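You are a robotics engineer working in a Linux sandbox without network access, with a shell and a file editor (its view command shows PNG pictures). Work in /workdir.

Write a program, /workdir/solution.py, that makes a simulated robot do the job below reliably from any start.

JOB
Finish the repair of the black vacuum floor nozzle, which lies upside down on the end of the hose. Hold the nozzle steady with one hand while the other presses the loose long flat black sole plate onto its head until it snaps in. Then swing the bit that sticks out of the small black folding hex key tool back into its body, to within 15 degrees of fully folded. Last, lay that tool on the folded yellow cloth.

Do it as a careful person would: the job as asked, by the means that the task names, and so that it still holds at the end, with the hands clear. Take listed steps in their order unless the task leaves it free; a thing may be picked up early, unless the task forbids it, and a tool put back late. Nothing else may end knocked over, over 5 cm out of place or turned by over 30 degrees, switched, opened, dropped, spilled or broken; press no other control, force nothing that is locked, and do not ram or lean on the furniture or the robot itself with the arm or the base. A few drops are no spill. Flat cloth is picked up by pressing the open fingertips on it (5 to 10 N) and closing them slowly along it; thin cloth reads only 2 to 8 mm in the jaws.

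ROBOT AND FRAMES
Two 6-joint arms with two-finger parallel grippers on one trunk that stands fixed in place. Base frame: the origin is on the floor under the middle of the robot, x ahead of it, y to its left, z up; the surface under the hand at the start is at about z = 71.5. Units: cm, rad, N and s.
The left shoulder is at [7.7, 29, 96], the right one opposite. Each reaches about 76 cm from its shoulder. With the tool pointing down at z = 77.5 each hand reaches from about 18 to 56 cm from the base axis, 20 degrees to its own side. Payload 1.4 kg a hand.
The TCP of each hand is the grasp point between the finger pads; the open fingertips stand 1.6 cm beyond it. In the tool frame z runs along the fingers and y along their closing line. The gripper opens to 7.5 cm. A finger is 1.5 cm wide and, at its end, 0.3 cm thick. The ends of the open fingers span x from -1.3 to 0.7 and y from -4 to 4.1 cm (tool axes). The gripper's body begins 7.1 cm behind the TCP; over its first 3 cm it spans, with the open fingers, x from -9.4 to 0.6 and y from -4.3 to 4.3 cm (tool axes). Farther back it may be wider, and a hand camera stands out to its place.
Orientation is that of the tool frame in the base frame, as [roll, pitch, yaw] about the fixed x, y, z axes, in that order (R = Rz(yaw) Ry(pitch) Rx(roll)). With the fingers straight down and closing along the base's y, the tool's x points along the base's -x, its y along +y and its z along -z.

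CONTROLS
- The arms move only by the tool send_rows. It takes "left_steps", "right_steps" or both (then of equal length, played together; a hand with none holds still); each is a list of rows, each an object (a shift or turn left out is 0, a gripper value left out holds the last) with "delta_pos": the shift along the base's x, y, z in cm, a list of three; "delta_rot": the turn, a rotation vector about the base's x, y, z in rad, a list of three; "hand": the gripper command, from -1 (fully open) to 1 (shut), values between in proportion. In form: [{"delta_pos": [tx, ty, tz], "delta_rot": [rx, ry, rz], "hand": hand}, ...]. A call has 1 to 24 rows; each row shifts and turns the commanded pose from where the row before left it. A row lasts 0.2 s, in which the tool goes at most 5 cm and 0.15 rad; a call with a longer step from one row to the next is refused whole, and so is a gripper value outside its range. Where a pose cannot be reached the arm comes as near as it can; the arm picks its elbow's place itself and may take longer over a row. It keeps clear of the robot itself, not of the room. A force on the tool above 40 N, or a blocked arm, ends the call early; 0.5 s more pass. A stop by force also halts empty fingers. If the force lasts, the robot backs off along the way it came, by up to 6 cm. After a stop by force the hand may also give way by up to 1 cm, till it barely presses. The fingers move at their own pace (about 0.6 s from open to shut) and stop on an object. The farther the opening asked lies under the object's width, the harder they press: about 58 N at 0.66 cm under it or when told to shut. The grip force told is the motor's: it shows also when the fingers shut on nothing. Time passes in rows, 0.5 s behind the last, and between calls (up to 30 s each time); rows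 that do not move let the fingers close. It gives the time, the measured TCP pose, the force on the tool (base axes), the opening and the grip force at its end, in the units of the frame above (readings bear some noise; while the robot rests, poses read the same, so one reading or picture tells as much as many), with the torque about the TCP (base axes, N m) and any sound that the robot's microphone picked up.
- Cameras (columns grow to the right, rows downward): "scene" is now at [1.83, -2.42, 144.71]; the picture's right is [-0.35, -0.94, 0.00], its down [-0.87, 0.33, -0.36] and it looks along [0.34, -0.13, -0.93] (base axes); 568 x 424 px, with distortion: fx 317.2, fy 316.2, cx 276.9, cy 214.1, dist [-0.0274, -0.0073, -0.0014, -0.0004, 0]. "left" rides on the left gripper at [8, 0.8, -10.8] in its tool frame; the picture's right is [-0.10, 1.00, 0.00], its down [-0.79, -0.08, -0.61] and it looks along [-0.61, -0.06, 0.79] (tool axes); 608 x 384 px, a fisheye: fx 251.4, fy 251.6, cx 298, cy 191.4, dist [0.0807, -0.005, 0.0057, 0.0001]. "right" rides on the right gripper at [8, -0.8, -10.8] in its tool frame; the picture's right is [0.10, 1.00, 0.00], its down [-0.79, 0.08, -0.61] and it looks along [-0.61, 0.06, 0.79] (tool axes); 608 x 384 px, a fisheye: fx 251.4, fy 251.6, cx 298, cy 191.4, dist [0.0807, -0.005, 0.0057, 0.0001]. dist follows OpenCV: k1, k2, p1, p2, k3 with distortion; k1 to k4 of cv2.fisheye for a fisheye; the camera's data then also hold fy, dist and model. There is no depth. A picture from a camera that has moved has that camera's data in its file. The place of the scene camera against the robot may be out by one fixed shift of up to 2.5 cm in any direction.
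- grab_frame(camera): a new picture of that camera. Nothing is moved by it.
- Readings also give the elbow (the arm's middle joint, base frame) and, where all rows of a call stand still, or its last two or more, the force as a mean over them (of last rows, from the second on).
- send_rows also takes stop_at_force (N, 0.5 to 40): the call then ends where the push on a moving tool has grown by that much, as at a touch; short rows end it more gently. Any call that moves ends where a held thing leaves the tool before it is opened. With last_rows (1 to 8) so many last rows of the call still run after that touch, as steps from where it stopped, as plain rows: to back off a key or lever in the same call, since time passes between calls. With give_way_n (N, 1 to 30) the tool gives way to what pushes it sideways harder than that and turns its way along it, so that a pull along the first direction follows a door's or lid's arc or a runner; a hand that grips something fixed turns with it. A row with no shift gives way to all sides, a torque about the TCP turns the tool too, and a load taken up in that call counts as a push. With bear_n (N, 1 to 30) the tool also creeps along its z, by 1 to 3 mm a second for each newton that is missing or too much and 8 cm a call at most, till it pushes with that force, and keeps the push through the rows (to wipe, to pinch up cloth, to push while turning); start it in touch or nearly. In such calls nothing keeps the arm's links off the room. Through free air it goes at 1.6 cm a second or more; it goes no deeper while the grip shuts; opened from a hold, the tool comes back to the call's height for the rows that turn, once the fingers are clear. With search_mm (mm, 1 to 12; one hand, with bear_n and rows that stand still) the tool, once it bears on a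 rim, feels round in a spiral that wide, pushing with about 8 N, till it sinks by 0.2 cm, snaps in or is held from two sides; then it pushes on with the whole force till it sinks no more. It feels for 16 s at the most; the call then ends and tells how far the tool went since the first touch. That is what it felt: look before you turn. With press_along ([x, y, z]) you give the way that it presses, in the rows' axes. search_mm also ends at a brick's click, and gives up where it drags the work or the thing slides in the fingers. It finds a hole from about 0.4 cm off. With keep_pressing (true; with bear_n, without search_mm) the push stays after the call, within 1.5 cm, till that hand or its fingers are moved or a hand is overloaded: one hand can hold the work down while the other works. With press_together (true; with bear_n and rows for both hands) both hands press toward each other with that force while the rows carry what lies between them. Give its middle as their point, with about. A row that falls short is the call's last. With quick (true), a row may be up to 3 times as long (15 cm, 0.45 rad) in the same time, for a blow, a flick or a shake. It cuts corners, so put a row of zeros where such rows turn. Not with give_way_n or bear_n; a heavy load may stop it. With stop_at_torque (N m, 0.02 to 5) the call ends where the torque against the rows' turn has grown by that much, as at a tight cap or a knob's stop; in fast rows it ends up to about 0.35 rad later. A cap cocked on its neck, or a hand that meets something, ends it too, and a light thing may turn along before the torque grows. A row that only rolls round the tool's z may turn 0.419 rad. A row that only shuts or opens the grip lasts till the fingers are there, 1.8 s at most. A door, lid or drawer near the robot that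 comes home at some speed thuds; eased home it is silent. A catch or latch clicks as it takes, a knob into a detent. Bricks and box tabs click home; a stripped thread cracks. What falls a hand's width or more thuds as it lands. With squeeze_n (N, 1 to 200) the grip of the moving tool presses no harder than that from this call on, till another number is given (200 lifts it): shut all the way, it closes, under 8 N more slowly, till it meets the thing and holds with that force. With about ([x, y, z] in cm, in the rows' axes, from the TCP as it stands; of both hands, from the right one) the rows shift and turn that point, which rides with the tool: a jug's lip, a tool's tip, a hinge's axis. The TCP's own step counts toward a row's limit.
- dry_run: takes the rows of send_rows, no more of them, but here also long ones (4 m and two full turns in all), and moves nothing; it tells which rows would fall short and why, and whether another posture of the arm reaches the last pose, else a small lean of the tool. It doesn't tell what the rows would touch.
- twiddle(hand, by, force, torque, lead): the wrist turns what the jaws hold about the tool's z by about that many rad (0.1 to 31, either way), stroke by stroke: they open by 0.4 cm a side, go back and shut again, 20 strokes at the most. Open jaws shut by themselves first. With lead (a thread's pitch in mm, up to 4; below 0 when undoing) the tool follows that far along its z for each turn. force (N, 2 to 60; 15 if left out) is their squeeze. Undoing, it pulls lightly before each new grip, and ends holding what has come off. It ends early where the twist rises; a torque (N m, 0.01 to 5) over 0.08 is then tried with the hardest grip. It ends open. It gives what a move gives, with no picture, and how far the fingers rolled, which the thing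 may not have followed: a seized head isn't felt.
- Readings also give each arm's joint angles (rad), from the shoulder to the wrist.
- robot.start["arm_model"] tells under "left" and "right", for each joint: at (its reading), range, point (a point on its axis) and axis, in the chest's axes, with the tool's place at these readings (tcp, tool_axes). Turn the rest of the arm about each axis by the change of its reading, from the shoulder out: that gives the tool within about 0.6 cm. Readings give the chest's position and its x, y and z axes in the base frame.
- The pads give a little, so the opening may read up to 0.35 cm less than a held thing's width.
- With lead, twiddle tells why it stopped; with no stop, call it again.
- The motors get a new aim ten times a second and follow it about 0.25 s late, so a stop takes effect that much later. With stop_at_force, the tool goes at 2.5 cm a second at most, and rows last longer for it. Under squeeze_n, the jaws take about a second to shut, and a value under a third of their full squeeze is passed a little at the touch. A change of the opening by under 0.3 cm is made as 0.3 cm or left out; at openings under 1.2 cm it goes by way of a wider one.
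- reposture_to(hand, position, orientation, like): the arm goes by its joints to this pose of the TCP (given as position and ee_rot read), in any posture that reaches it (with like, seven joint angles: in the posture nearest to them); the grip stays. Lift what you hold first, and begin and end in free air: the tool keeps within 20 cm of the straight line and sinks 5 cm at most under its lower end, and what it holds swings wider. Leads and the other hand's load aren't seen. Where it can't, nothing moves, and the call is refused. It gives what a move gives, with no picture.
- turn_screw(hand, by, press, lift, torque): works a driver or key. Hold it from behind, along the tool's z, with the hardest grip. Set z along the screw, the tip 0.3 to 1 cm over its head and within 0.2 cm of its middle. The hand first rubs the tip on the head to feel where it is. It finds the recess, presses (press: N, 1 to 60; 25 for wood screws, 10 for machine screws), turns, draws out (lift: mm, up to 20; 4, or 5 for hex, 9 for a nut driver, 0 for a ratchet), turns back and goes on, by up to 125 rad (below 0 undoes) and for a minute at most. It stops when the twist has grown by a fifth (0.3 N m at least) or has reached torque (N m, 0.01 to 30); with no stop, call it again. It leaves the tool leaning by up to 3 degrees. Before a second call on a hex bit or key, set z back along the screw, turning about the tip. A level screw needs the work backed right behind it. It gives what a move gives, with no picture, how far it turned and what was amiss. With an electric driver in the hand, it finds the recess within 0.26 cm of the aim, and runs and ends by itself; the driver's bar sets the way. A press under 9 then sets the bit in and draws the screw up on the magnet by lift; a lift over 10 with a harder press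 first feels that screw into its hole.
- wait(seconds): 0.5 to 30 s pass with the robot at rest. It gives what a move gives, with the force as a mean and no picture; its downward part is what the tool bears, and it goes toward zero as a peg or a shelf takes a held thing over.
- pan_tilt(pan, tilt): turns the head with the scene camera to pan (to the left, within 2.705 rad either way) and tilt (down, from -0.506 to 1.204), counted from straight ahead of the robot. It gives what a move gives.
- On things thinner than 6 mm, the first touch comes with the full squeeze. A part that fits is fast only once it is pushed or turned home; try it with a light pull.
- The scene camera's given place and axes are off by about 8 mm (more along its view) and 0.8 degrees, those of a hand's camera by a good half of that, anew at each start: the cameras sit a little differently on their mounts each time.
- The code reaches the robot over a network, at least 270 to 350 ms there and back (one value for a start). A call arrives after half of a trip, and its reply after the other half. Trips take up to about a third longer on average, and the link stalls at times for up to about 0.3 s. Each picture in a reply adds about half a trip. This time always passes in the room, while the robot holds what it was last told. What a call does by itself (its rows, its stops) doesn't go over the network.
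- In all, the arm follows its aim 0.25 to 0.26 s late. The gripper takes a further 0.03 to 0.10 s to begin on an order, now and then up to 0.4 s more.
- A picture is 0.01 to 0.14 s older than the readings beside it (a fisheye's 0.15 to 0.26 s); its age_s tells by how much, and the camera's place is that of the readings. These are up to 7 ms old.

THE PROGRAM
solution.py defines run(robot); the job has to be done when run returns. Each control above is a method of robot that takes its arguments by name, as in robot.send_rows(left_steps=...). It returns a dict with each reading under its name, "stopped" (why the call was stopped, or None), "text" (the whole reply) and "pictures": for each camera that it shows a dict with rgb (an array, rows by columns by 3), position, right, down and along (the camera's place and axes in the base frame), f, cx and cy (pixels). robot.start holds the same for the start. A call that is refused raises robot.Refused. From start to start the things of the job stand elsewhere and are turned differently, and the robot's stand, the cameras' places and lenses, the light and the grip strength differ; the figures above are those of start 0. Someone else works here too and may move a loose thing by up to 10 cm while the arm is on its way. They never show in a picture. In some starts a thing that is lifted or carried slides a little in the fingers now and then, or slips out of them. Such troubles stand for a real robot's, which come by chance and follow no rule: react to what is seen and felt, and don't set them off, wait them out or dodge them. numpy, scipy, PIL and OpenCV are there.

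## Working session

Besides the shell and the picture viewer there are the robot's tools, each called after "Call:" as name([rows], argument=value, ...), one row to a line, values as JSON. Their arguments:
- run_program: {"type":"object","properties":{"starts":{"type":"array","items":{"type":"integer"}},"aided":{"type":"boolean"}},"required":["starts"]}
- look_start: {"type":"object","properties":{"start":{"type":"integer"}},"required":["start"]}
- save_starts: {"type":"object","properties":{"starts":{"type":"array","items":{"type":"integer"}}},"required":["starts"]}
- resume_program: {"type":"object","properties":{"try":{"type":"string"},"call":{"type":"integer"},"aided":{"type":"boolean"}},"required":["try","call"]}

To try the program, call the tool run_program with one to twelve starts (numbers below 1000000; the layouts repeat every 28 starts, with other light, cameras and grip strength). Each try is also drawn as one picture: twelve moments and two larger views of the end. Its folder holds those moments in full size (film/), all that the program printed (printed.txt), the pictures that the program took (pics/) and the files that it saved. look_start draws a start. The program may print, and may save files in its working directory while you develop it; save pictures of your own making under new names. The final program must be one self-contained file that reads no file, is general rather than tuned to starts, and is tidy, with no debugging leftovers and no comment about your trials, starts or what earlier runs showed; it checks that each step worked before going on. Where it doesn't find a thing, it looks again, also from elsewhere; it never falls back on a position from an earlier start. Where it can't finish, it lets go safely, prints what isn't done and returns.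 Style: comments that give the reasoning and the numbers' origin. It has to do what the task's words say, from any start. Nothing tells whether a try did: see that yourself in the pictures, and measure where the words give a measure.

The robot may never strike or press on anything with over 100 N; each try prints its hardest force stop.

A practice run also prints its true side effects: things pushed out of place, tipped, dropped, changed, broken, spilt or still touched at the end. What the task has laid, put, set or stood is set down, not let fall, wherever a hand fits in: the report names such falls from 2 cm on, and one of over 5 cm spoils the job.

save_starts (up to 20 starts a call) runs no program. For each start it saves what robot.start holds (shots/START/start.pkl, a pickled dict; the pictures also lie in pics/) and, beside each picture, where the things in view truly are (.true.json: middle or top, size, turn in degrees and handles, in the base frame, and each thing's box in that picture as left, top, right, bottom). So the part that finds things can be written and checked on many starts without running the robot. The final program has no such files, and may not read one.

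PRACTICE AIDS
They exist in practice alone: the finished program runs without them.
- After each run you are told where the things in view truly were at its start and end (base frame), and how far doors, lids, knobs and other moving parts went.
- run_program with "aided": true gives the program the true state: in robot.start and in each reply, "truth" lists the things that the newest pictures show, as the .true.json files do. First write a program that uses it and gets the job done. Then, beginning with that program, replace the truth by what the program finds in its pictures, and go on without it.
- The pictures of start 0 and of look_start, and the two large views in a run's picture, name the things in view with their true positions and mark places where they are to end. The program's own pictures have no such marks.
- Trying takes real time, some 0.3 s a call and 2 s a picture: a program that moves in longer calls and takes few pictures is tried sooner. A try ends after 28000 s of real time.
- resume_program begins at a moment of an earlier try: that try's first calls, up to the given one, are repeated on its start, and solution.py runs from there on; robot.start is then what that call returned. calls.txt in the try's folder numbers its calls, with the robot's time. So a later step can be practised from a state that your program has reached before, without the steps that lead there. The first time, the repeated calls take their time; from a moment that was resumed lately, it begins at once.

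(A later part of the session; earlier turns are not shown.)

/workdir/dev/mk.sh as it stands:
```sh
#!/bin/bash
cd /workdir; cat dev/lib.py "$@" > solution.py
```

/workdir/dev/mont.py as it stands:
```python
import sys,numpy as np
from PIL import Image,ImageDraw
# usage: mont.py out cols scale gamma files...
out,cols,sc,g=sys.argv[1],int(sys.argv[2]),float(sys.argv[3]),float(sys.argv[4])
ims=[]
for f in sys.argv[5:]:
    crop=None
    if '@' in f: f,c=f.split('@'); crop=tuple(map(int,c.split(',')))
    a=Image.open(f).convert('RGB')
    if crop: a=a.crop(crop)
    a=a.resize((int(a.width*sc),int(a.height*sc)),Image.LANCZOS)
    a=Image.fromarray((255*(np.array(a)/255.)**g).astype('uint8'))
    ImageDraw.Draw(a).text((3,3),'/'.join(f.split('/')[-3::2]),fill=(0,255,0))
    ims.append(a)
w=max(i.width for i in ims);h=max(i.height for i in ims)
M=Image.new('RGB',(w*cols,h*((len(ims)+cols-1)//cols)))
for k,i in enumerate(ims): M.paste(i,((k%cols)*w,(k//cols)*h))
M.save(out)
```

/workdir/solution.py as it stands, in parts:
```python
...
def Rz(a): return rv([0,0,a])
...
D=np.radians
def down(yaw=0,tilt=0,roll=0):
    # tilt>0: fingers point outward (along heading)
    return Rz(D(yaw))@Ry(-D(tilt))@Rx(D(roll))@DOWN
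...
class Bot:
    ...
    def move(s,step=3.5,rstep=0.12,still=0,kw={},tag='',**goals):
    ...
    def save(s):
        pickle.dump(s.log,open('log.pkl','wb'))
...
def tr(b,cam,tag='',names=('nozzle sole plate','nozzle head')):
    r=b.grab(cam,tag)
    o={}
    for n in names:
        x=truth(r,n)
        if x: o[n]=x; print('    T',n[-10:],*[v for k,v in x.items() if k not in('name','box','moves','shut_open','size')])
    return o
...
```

Call:
resume_program(try="017_start0", call=17, aided=true)

```text
start 0: the program ran to its end; ended at 47 s after 18 calls; force stops 0; side effects: multitool is still touched; picture: runs/018_start0/film.png
truly, at the start (base frame, cm): vacuum floor nozzle middle [35.5, -1.5, 73.5], turned 150.0 degrees; nozzle head middle [38.4, 7.6, 72.8], turned to 0.0 degrees (shut -14.0, open 14.0); fold-out cross-head bit middle [53.7, -2.4, 72.5], turned to 178.0 degrees (shut 0.0, open 180.0); folding hex key tool middle [55.8, -7.2, 72.6], turned 26.0 degrees; folded cleaning cloth middle [50.0, -24.0, 72.5], turned -90.0 degrees; vacuum hose handle middle [33.4, -19.9, 73.4], turned 150.0 degrees; near nozzle wheel middle [32.9, 2.7, 74.4], turned to 0.0 degrees (shut 0.0, open 360.0); nozzle sole plate middle [39.0, 20.1, 72.0], turned -90.0 degrees; far nozzle wheel middle [41.7, 1.0, 74.4], turned to 0.0 degrees (shut 0.0, open 360.0); hand vacuum switch middle [58.9, 25.0, 86.4], turned to -11.0 degrees (shut -11.0, open 11.0); hand vacuum dust cup middle [50.4, 25.8, 76.8], turned -95.0 degrees; dust cup release button middle [58.8, 22.4, 82.6], slid to -0.0 (shut 0.0, open 0.3); fan speed knob middle [53.0, 39.4, 97.5], turned to 0.0 degrees (shut 0.0, open 100.0); clear-handled screwdriver middle [46.8,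 31.1, 72.0], turned -99.0 degrees; steel parts dish middle [65.0, -32.5, 72.3], turned -86.0 degrees; fan front grille middle [54.5, 45.2, 87.0], turned -91.0 degrees
truly, at the end (base frame, cm): vacuum floor nozzle middle [35.5, -1.5, 73.5], turned 150.0 degrees; nozzle head middle [38.4, 7.6, 72.8], turned to 0.0 degrees (shut -14.0, open 14.0); fold-out cross-head bit middle [46.7, -10.2, 76.7], turned to 15.0 degrees (shut 0.0, open 180.0); folding hex key tool middle [47.2, -11.5, 77.0], turned 25.0 degrees; folded cleaning cloth middle [50.0, -24.2, 72.5], turned -90.0 degrees; five millimetre hex key middle [47.8, -13.6, 76.9], turned to 0.1 degrees (shut 0.0, open 180.0); six millimetre hex key middle [48.6, -13.2, 76.8], turned to 0.1 degrees (shut 0.0, open 180.0); four millimetre hex key middle [47.2, -13.8, 76.9], turned to 0.1 degrees (shut 0.0, open 180.0); near nozzle wheel middle [32.9, 2.7, 74.4], turned to 0.0 degrees (shut 0.0, open 360.0); far nozzle wheel middle [41.7, 1.0, 74.4], turned to 0.0 degrees (shut 0.0, open 360.0); grit crumb middle [64.9, -13.2, 71.7], turned -162.0 degrees; nozzle sole plate middle [39.0, 20.1, 72.0], turned -90.0 degrees; vacuum hose handle middle [33.4, -19.9, 73.4], turned 150.0 degrees; steel parts dish middle [65.0, -32.5, 72.3], turned -86.0 degrees; hand vacuum dust cup middle [50.4, 25.8, 76.8], turned -95.0 degrees; clear-handled screwdriver middle [46.8, 31.1, 72.0], turned -99.0 degrees
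truly, parts that move: nozzle head turns from -14 (shut) to 14 (open) degrees: 0 at the start, 0 to 0 on the way, 0 at the end; fold-out cross-head bit turns from 0 (shut) to 180 (open) degrees: 178 at the start, 15 to 178 on the way, 15 at the end; near nozzle wheel turns from 0 (shut) to 360 (open) degrees: 0 at the start, 0 to 0 on the way, 0 at the end; far nozzle wheel turns from 0 (shut) to 360 (open) degrees: 0 at the start, 0 to 0 on the way, 0 at the end; hand vacuum switch turns from -11 (shut) to 11 (open) degrees: -11 at the start, -11 to -11 on the way, -11 at the end; dust cup release button slides from 0 (shut) to 3 (open) mm: -0 at the start, -0 to -0 on the way, -0 at the end; fan speed knob turns from 0 (shut) to 100 (open) degrees: 0 at the start, 0 to 0 on the way, 0 at the end; five millimetre hex key turns from 0 (shut) to 180 (open) degrees: 0.1 at the start, 0.1 to 0.1 on the way, 0.1 at the end
49  0.81 -0.92] F=[-0.6 -0.6 -1.4] w=4.06 g=53.2
   l p=[30.2   7.81 85.21] e=[0.2  1.81 1.21] er=[0.82 3.51 2.56] F=[-0.2  2.8  2.3] w=7.5 g=0.1
   !! left hand out of reach, approached as far as the arm can: row 3 (row 3: the arm would meet the robot's body; short by 2.1 cm and 0.07 rad)
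[down] t=27.9 stop=stopped in row 2 (right hand): the force on the tool changed by as muc
   r p=[46.59 -9.94 81.3 ] e=[0. 0. 0.] er=[0. 0. 0.] F=[ 1.3  2.7 -2.2] w=4.06 g=53.6
    T x key tool [47.3, -13.0, 79.4] 16.0 91 [75.2, 83.6]
    T s-head bit [47.4, -13.0, 74.1] [0.96, 0.28, -0.03] [47.4, -12.9, 76.1] 178.0
[(125, 85)] t=30.3 stop=
   r p=[46.23 -8.86 81.24] e=[ 0.31 -0.29  0.96] er=[-2.43 -0.96  1.14] F=[ 2.7  4.8 -0.1] w=4.06 g=53.6
    T x key tool [47.1, -11.9, 79.3] 19.0 89 [75.1, 83.5]
    T s-head bit [47.2, -12.2, 74.1] [0.95, 0.32, -0.04] [47.1, -11.7, 76.0] 166.0
[(166, 60)] t=33.4 stop=
   r p=[45.91 -8.89 78.23] e=[-0.09 -0.16  0.21] er=[-1.44 -0.27  0.1 ] F=[ 3.2  4.2 -1.9] w=4.06 g=53.7
    T x key tool [46.3, -10.8, 75.7] 20.0 63 [71.4, 80.0]
    T s-head bit [46.3, -11.1, 72.3] [0.94, 0.34, -0.08] [45.7, -9.3, 72.8] 76.9
[(166, 30)] t=36.6 stop=
   r p=[ 46.83 -10.95  77.14] e=[-0.1  -0.31 -0.08] er=[-1.36  0.01 -0.24] F=[ 6.4  4.6 -4. ] w=4.06 g=53.2
    T x key tool [46.6, -11.6, 74.6] 22.0 33 [71.2, 77.9]
    T s-head bit [46.2, -10.8, 72.3] [0.92, 0.37, -0.12] [45.5, -9.0, 72.9] 48.0
[(166, 0)] t=39.8 stop=
   r p=[ 47.65 -12.17  76.19] e=[ 0.09 -0.24  0.73] er=[-1.43 -1.36 -0.4 ] F=[-7.2 -1.2  1.2] w=4.06 g=53.7
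    T x key tool [47.3, -11.7, 74.4] 25.0 6 [72.9, 75.9]
    T s-head bit [46.7, -10.1, 73.1] [0.9, 0.42, -0.1] [46.1, -8.6, 74.3] 39.6
[(166, 0, 1.5)] t=41.7 stop=
   r p=[ 47.67 -12.15  75.48] e=[ 0.11 -0.22  1.02] er=[-1.43 -1.36 -0.4 ] F=[-2.8 -0.6  0.8] w=4.06 g=53.9
    T x key tool [47.3, -11.7, 73.7] 25.0 6 [72.2, 75.1]
    T s-head bit [46.8, -10.2, 72.7] [0.9, 0.42, -0.1] [46.1, -8.6, 73.6] 28.6
[(166, -8, 2.0)] t=43.7 stop=
   r p=[ 47.79 -12.22  74.41] e=[ 0.14 -0.1   1.03] er=[-0.89 -1.37 -0.12] F=[-6.6  0.6  0.6] w=4.06 g=53.6
    T x key tool [47.5, -11.5, 72.9] 25.0 7 [71.2, 74.5]
    T s-head bit [47.0, -10.1, 72.6] [0.9, 0.43, -0.08] [46.3, -8.4, 73.3] 15.0
[up] t=45.7 stop=
   r p=[ 47.53 -12.26  78.58] e=[-0.12 -0.14 -0.8 ] er=[-1.33  0.19 -0.24] F=[-0.2  0.7 -3.1] w=4.06 g=53.7
    T x key tool [47.2, -11.5, 77.0] 25.0 9 [75.2, 78.7]
    T s-head bit [46.7, -10.2, 76.7] [0.9, 0.43, -0.11] [46.0, -8.5, 77.4] 15.0
```

```bash
cd /workdir; cat runs/018_start0/calls.txt | tail -8
cat > dev/e8.py <<'E'
NM=('folding hex key tool','fold-out cross-head bit')
def run(robot):
    b=Bot(robot); hd=116; f=Rz(D(hd))[:,0]; z=np.array([0,0,1.])
    b.cmd['right']=(np.array([47.65,-12.12,79.38]),down(hd,43))
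    b.move(right=(np.array([47.65,-12.12,75]),down(hd,35)),still=0,tag='pitch')
    for n in (4,10,20):
        b.move(right=(None,None),still=8,kw=dict(bear_n=n,press_along=[0,0,-1]),tag='bear%d'%n)
        tr(b,'left',names=NM)
    print(b.last['text'])
    b.save()
E
dev/mk.sh dev/e8.py; sed -i 's/r=b.grab(cam,tag)/r=b.grab(cam,tag)/' solution.py
```

```text
28 40.1 s grab_frame
29 41.7 s send_rows
30 42.1 s grab_frame
31 43.7 s send_rows
32 44.1 s grab_frame
33 45.7 s send_rows
34 46.0 s grab_frame
35 46.5 s grab_frame
```

Call:
resume_program(try="018_start0", call=33, aided=true)

```text
start 0: the program ran to its end; ended at 57 s after 7 calls; force stops 0; side effects: multitool is still touched; picture: runs/019_start0/film.png
truly, at the start (base frame, cm): vacuum floor nozzle middle [35.5, -1.5, 73.5], turned 150.0 degrees; nozzle head middle [38.4, 7.6, 72.8], turned to 0.0 degrees (shut -14.0, open 14.0); fold-out cross-head bit middle [53.7, -2.4, 72.5], turned to 178.0 degrees (shut 0.0, open 180.0); folding hex key tool middle [55.8, -7.2, 72.6], turned 26.0 degrees; folded cleaning cloth middle [50.0, -24.0, 72.5], turned -90.0 degrees; vacuum hose handle middle [33.4, -19.9, 73.4], turned 150.0 degrees; near nozzle wheel middle [32.9, 2.7, 74.4], turned to 0.0 degrees (shut 0.0, open 360.0); nozzle sole plate middle [39.0, 20.1, 72.0], turned -90.0 degrees; far nozzle wheel middle [41.7, 1.0, 74.4], turned to 0.0 degrees (shut 0.0, open 360.0); hand vacuum switch middle [58.9, 25.0, 86.4], turned to -11.0 degrees (shut -11.0, open 11.0); hand vacuum dust cup middle [50.4, 25.8, 76.8], turned -95.0 degrees; dust cup release button middle [58.8, 22.4, 82.6], slid to -0.0 (shut 0.0, open 0.3); fan speed knob middle [53.0, 39.4, 97.5],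 turned to 0.0 degrees (shut 0.0, open 100.0); clear-handled screwdriver middle [46.8, 31.1, 72.0], turned -99.0 degrees; steel parts dish middle [65.0, -32.5, 72.3], turned -86.0 degrees; fan front grille middle [54.5, 45.2, 87.0], turned -91.0 degrees
truly, at the end (base frame, cm): vacuum floor nozzle middle [35.5, -1.5, 73.5], turned 150.0 degrees; nozzle head middle [38.4, 7.6, 72.8], turned to 0.0 degrees (shut -14.0, open 14.0); fold-out cross-head bit middle [47.6, -9.9, 72.3], turned to 13.1 degrees (shut 0.0, open 180.0); folding hex key tool middle [48.0, -11.3, 72.6], turned 23.0 degrees; folded cleaning cloth middle [50.0, -24.2, 72.5], turned -90.0 degrees; five millimetre hex key middle [48.6, -13.3, 72.6], turned to 0.1 degrees (shut 0.0, open 180.0); six millimetre hex key middle [49.4, -13.0, 72.6], turned to 0.1 degrees (shut 0.0, open 180.0); four millimetre hex key middle [48.0, -13.6, 72.7], turned to 0.1 degrees (shut 0.0, open 180.0); near nozzle wheel middle [32.9, 2.7, 74.4], turned to 0.0 degrees (shut 0.0, open 360.0); far nozzle wheel middle [41.7, 1.0, 74.4], turned to 0.0 degrees (shut 0.0, open 360.0); grit crumb middle [64.9, -13.2, 71.7], turned -162.0 degrees; nozzle sole plate middle [39.0, 20.1, 72.0], turned -90.0 degrees; vacuum hose handle middle [33.4, -19.9, 73.4], turned 150.0 degrees; steel parts dish middle [65.0, -32.5, 72.3], turned -86.0 degrees; hand vacuum dust cup middle [50.4, 25.8, 76.8], turned -95.0 degrees; black hand vacuum plug middle [75.5, -5.0, 73.4], turned 155.0 degrees
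truly, parts that move: nozzle head turns from -14 (shut) to 14 (open) degrees: 0 at the start, 0 to 0 on the way, 0 at the end; fold-out cross-head bit turns from 0 (shut) to 180 (open) degrees: 178 at the start, 13.1 to 178 on the way, 13.1 at the end; near nozzle wheel turns from 0 (shut) to 360 (open) degrees: 0 at the start, 0 to 0 on the way, 0 at the end; far nozzle wheel turns from 0 (shut) to 360 (open) degrees: 0 at the start, 0 to 0 on the way, 0 at the end; hand vacuum switch turns from -11 (shut) to 11 (open) degrees: -11 at the start, -11 to -11 on the way, -11 at the end; dust cup release button slides from 0 (shut) to 3 (open) mm: -0 at the start, -0 to -0 on the way, -0 at the end; fan speed knob turns from 0 (shut) to 100 (open) degrees: 0 at the start, 0 to 0 on the way, 0 at the end; five millimetre hex key turns from 0 (shut) to 180 (open) degrees: 0 at the start, 0 to 0.1 on the way, 0.1 at the end
[pitch] t=46.9 stop=
   r p=[ 47.96 -12.22  75.38] e=[ 0.31 -0.1   0.38] er=[-0.62 -0.54 -0.26] F=[-0.1  0.1 -0.9] w=4.06 g=53.6
[bear4] t=49.6 stop=
   r p=[ 48.18 -11.88  74.43] e=[ 0.53  0.24 -0.57] er=[-0.24 -1.31 -0.16] F=[-3.4 -1.4  3.2] w=4.05 g=53.1
    T x key tool [47.9, -11.5, 72.7] 25.0 4 [71.4, 74.1]
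    T s-head bit [47.4, -10.2, 72.2] [0.91, 0.42, -0.06] [46.7, -8.4, 72.7] 15.1
[bear10] t=52.7 stop=
   r p=[ 48.12 -11.8   74.21] e=[ 0.47  0.32 -0.79] er=[ 0.58 -0.9  -0.46] F=[-6.6 -2.1  8.8] w=4.03 g=52.2
    T x key tool [47.9, -11.5, 72.7] 24.0 2 [71.4, 73.9]
    T s-head bit [47.5, -10.1, 72.2] [0.91, 0.41, -0.04] [46.7, -8.4, 72.7] 14.2
[bear20] t=55.9 stop=
   r p=[ 48.25 -11.67  73.85] e=[ 0.6   0.45 -1.15] er=[ 2.09  0.3  -1.43] F=[-7.5 -3.9 17.4] w=4.02 g=50.9
    T x key tool [48.0, -11.3, 72.6] 23.0 2 [71.4, 73.8]
    T s-head bit [47.6, -9.9, 72.3] [0.92, 0.39, -0.01] [46.9, -8.2, 72.8] 13.1
t: 55.9
left_position: [30.21, 7.83, 85.22]
left_ee_rot: [-3.117, 0.812, 2.681]
left_force: [-0.6, 1.0, 0.9]
left_mean force: [0.21, 0.14, -0.23]
left_ft_torque: [0.0, 0.02, 0.01]
left_width: 7.5
left_grasp_force: 0.0
left_joint angles: [0.829, -0.056, 0.0, 2.621, -0.206, 1.812, 0.258]
left_elbow: [6.43, 29.6, 122.41]
right_position: [48.25, -11.67, 73.85]
right_ee_rot: [-3.128, 0.646, -1.134]
right_force: [-7.5, -3.9, 17.4]
right_mean force: [-9.17, -4.64, 15.26]
right_ft_torque: [0.07, -0.22, -0.01]
right_width: 4.02
right_grasp_force: 50.9
right_joint angles: [0.269, 1.058, 0.0, 1.243, 0.949, 0.932, -1.77]
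right_elbow: [30.09, -23.39, 108.98]
right joints allow a turn about the tool's z of: [3.84, -0.175]
chest position: [-0.03, -0.01, 96.0]
chest axes: [[1.0, 0.0, 0.0003], [0.0, 1.0, 0.0], [-0.0003, 0.0, 1.0]]
head pan, tilt: [-0.36, 1.201]
```

```bash
cd /workdir
python3 dev/mont.py view/a.png 3 1.0 0.8 shots/{3,9,18,21,22,12}/pics/000_scene.png; python3 - <<'E'
import pickle,numpy as np
for s in range(28):
    st=pickle.load(open(f'/workdir/shots/{s}/start.pkl','rb'))
    print(s,np.round(st['left_position']),np.round(st['left_ee_rot'],1),np.round(st['right_position']),np.round(st['right_ee_rot'],1),st['head pan, tilt'],np.round(st['pictures']['scene']['position']))
print(st.keys(), st['pictures']['scene'].keys())
E
```

```text
0 [ 31.  13. 100.] [3.1 0.  3.1] [ 38. -22.  95.] [ 3.1  0.  -3.1] [-0.36, 1.201] [  2.  -2. 145.]
1 [26.  8. 98.] [-3.1  0.   3.1] [ 35. -23.  91.] [-3.1  0.  -3.1] [0.017, 0.918] [  5.   0. 147.]
2 [29. 42. 96.] [ 3.1 -0.  -3.1] [ 32. -24. 102.] [ 3.1 -0.  -3.1] [0.061, 1.026] [  4.   1. 146.]
3 [37. 47. 91.] [ 3.1 -0.  -3.1] [ 38. -22.  91.] [3.1 0.  3.1] [-0.012, 1.068] [  4.  -0. 146.]
4 [32.  8. 91.] [-3.1  0.   3.1] [ 35. -25.  91.] [ 3.1  0.  -3.1] [-0.4, 0.916] [  4.  -4. 147.]
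5 [36. 48. 91.] [ 3.1  0.  -3.1] [ 36. -26.  91.] [ 3.1  0.  -3.1] [0.0, 1.082] [  4.  -0. 146.]
6 [29. 42. 98.] [ 3.1 -0.  -3.1] [ 36. -22.  95.] [3.1 0.  3.1] [-0.349, 0.932] [  4.  -3. 147.]
7 [28. 44. 98.] [ 3.1  0.  -3.1] [ 34. -19.  96.] [ 3.1  0.  -3.1] [0.171, 1.201] [  2.   1. 145.]
8 [32. 10. 96.] [3.1 0.  3.1] [ 31. -12.  96.] [3.1 0.  3.1] [-0.243, 1.056] [  4.  -2. 146.]
9 [31. 11. 96.] [3.1 0.  3.1] [ 31. -13.  96.] [ 3.1  0.  -3.1] [-0.372, 0.918] [  4.  -3. 147.]
10 [32. 11. 96.] [3.1 0.  3.1] [ 32. -23.  95.] [3.1 0.  3.1] [-0.37, 1.173] [  2.  -3. 145.]
11 [38. 12. 91.] [3.1 0.  3.1] [ 41. -30.  91.] [ 3.1 -0.  -3.1] [-0.072, 1.002] [  4.  -1. 146.]
12 [38. 45. 91.] [ 3.1 -0.  -3.1] [ 29. -26. 102.] [ 3.1  0.  -3.1] [-0.239, 0.986] [  4.  -2. 146.]
13 [26.  9. 99.] [3.1 0.  3.1] [ 30. -14. 101.] [ 3.1  0.  -3.1] [-0.328, 0.993] [  4.  -3. 146.]
14 [36. 48. 95.] [ 3.1  0.  -3.1] [ 37. -25.  96.] [-3.1  0.  -3.1] [-0.394, 0.956] [  4.  -4. 147.]
15 [36. 48. 93.] [ 3.1  0.  -3.1] [ 32. -24. 101.] [3.1 0.  3.1] [-0.019, 1.117] [  3.  -0. 145.]
16 [36. 47. 95.] [ 3.1  0.  -3.1] [ 34. -20.  96.] [3.1 0.  3.1] [-0.4, 0.949] [  4.  -4. 147.]
17 [ 26.   8. 100.] [-3.1 -0.   3.1] [ 35. -25.  94.] [-3.1  0.  -3.1] [-0.185, 0.911] [  5.  -2. 147.]
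18 [33.  6. 91.] [-3.1  0.   3.1] [ 33. -22.  97.] [ 3.1  0.  -3.1] [-0.457, 0.974] [  4.  -4. 147.]
19 [32.  9. 91.] [-3.1  0.   3.1] [ 33. -27.  98.] [-3.1  0.  -3.1] [-0.356, 1.026] [  4.  -3. 146.]
20 [37. 13. 91.] [-3.1  0.   3.1] [ 40. -20.  91.] [ 3.1  0.  -3.1] [-0.157, 1.019] [  4.  -1. 146.]
21 [33.  5. 92.] [-3.1  0.   3.1] [ 28. -28. 101.] [3.1 0.  3.1] [-0.323, 0.929] [  4.  -3. 147.]
22 [33.  6. 93.] [-3.1  0.   3.1] [ 31. -25. 102.] [ 3.1  0.  -3.1] [-0.209, 0.97] [  4.  -2. 147.]
23 [33.  6. 93.] [-3.1  0.   3.1] [ 31. -24.  97.] [ 3.1  0.  -3.1] [-0.058, 0.939] [  5.  -1. 147.]
24 [33.  7. 94.] [ 3.1  0.  -3.1] [ 33. -22.  94.] [3.1 0.  3.1] [-0.264, 0.984] [  4.  -2. 146.]
25 [29. 42. 97.] [ 3.1 -0.  -3.1] [ 42. -31.  91.] [ 3.1  0.  -3.1] [-0.293, 0.934] [  4.  -3. 147.]
26 [29. 42. 96.] [ 3.1  0.  -3.1] [ 37. -28.  94.] [3.1 0.  3.1] [-0.382, 1.005] [  4.  -3. 146.]
27 [32. 10. 91.] [ 3.1 -0.   3.1] [ 29. -16.  98.] [3.1 0.  3.1] [-0.351, 1.031] [  3.  -3. 146.]
dict_keys(['stopped', 'text', 't', 'left_position', 'left_ee_rot', 'left_force', 'left_ft_torque', 'left_width', 'left_grasp_force', 'left_joint angles', 'left_elbow', 'right_position', 'right_ee_rot', 'right_force', 'right_ft_torque', 'right_width', 'right_grasp_force', 'right_joint angles', 'right_elbow', 'chest position', 'chest axes', 'head pan, tilt', 'pictures', 'arm_model']) dict_keys(['position', 'right', 'down', 'along', 'f', 'cx', 'cy', 'fy', 'dist', 'model', 'age_s', 'rgb'])
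```

View /workdir/view/a.png

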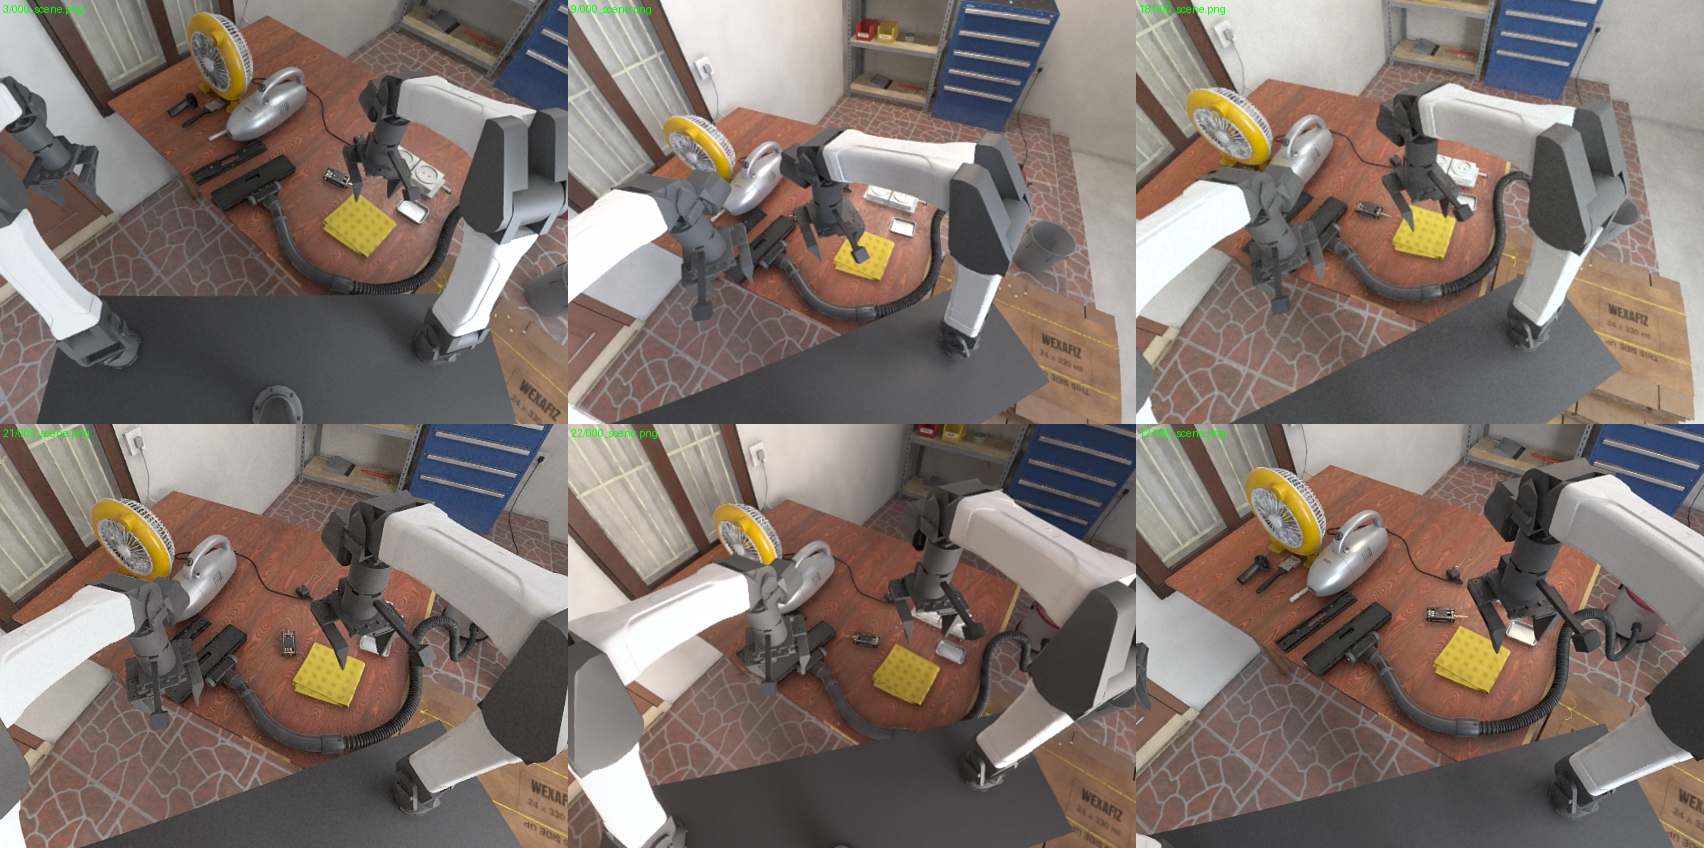

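```bash
cd /workdir; ls runs/008_start0/pics runs/009_start0/pics | grep png | tr '\n' ' '; P=runs/008_start0/pics; F=$(ls $P/*_left.png | sed -n '2p;4p;7p;8p'); echo $F; python3 dev/mont.py view/a.png 2 1.4 0.55 $F
```

```text
000_left.png 000_right.png 000_scene.png 005_right.png 007_right.png 011_left.png 013_left.png 016_left.png 018_left.png 020_left.png 023_left.png 025_left.png 026_right.png 029_left.png 031_left.png 034_left.png 036_left.png 037_right.png 027_left.png 030_left.png 031_right.png 035_left.png 037_left.png 040_left.png 042_left.png 045_left.png 046_right.png runs/008_start0/pics/011_left.png runs/008_start0/pics/016_left.png runs/008_start0/pics/023_left.png runs/008_start0/pics/025_left.png
```

View /workdir/view/a.png

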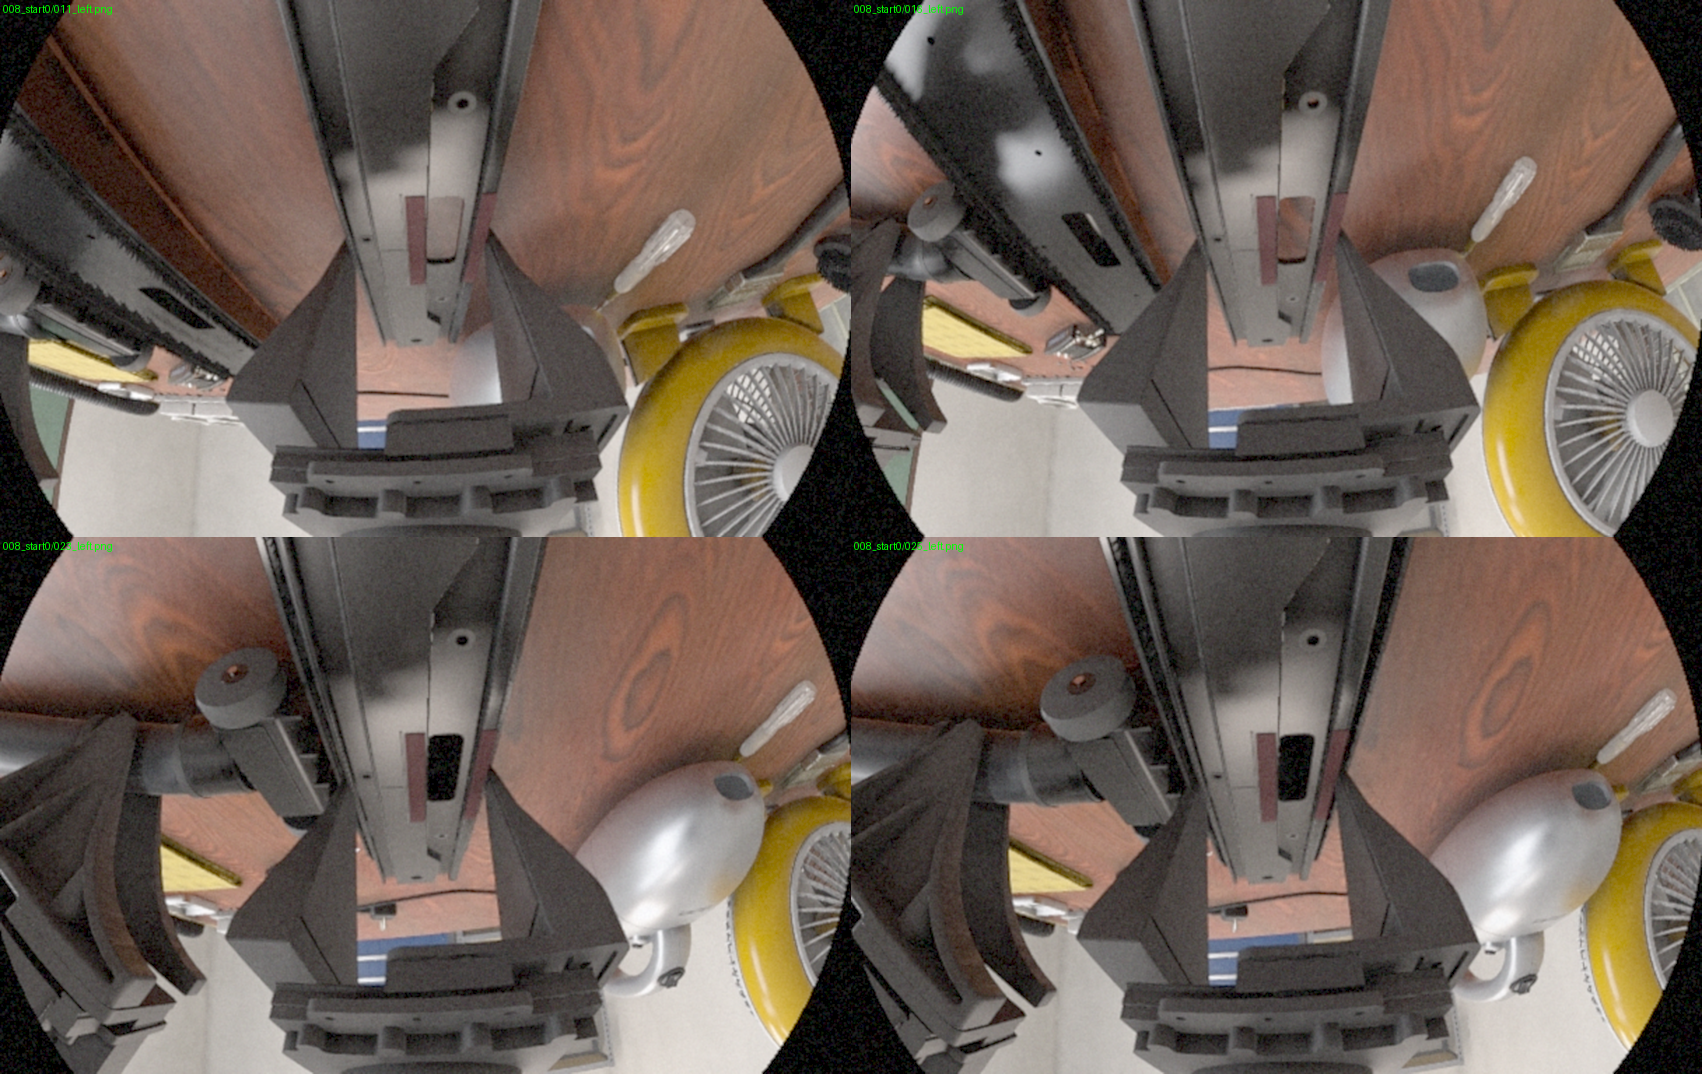

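```bash
cd /workdir; P=runs/005_start0/pics; python3 dev/mont.py view/a.png 3 0.95 0.55 $P/002_left.png $P/006_left.png $P/009_left.png $P/003_right.png $P/007_right.png runs/003_start0/pics/016_left.png runs/003_start0/pics/021_left.png runs/009_start0/pics/045_left.png runs/009_start0/pics/046_right.png
```

```text
(no output)
```

View /workdir/view/a.png

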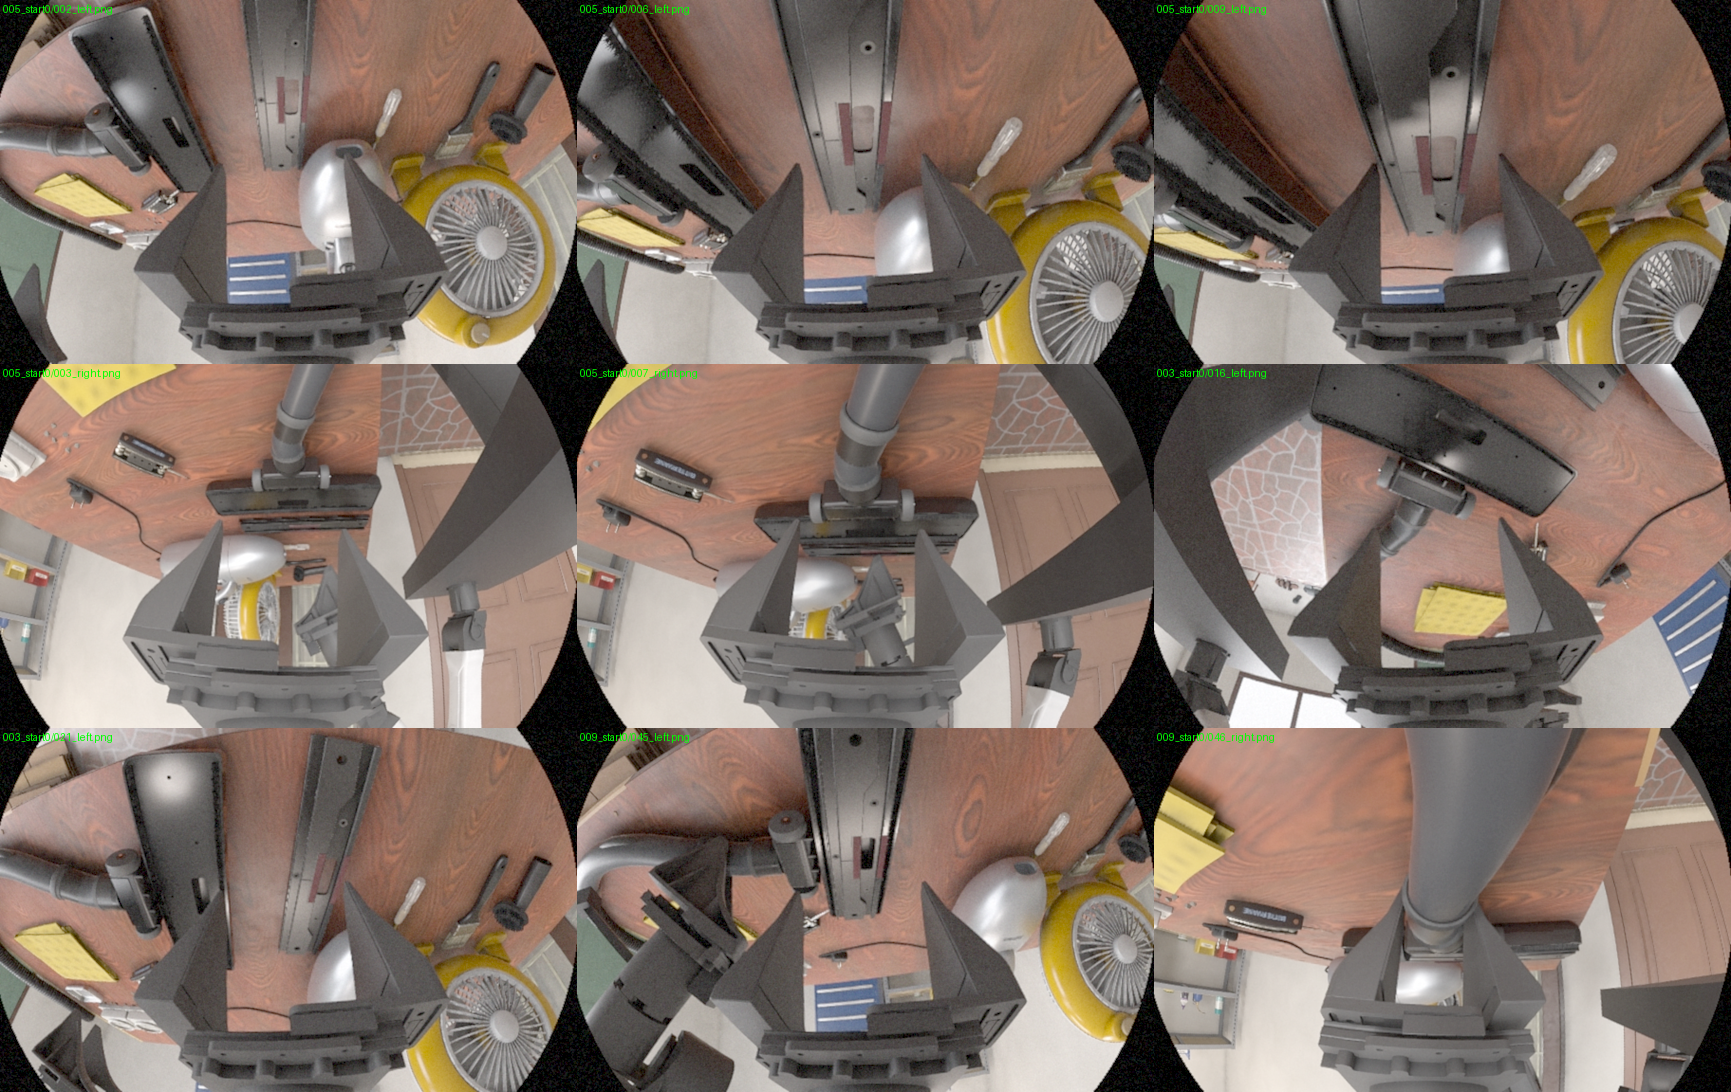

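```bash
cd /workdir; cat dev/ident.py | head -60; python3 - <<'E'
import pickle
L=pickle.load(open('/workdir/runs/017_start0/log.pkl','rb'))
print(len(L), L[0][2].keys())
E
```

```text
from lib import *
import glob
st=pickle.load(open('../shots/0/start.pkl','rb'))
am,out=pickle.load(open(sorted(glob.glob('../runs/*/out.pkl'))[-1],'rb'))
K=Kin(st,'right'); X=[];Y=[]
for cmd,r in out:
    q=np.array(r['right_joint angles'])[[0,1,3,4,5,6]]
    qc,e=K.ik(*cmd['right'],q)
    p,R,P,A=K.fk(q,True)
    J=np.vstack([np.cross(A,(p-P)/100).T,A.T])
    F=np.r_[r['right_mean force'],r['right_ft_torque']]
    tau=-J.T@F
    print(np.array(r['right_position']),p-r['right_position'],F,'dq',(qc-q)*100,'tau',tau,r['stopped'])
    X.append(qc-q);Y.append(tau)
X=np.array(X);Y=np.array(Y)
for i in range(6):
    c=np.polyfit(X[:,i],Y[:,i],1); print(i,c,np.std(Y[:,i]-np.polyval(c,X[:,i])))
print()
for k3 in (10,20,40):
    k=np.array([80,80,80,k3,10,10.]); res=[]
    for cmd,r in out[2:-2]:
        q=np.array(r['right_joint angles'])[[0,1,3,4,5,6]]
        p,R,P,A=K.fk(q,True)
        J=np.vstack([np.cross(A,(p-P)/100).T,A.T]); C=J@np.diag(1/k)@J.T
        pm=np.array(r['right_position']);Rm=Rot.from_euler('xyz',r['right_ee_rot']).as_matrix()
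        d=np.r_[(cmd['right'][0]-pm)/100,logr(cmd['right'][1]@Rm.T)]
        F=-np.linalg.solve(C,d)
        if k3==40: print(d*100,F,r['right_mean force'],'Rfk-Rm',logr(R@Rm.T))
    print(k3,C[:,2]*100)
10 dict_keys(['stopped', 'text', 't', 'left_position', 'left_ee_rot', 'left_force', 'left_ft_torque', 'left_width', 'left_grasp_force', 'left_joint angles', 'left_elbow', 'right_position', 'right_ee_rot', 'right_force', 'right_ft_torque', 'right_width', 'right_grasp_force', 'right_joint angles', 'right_elbow', "left joints allow a turn about the tool's z of", "right joints allow a turn about the tool's z of", 'chest position', 'chest axes', 'head pan, tilt', 'truth', 'pictures', 'taken'])
```

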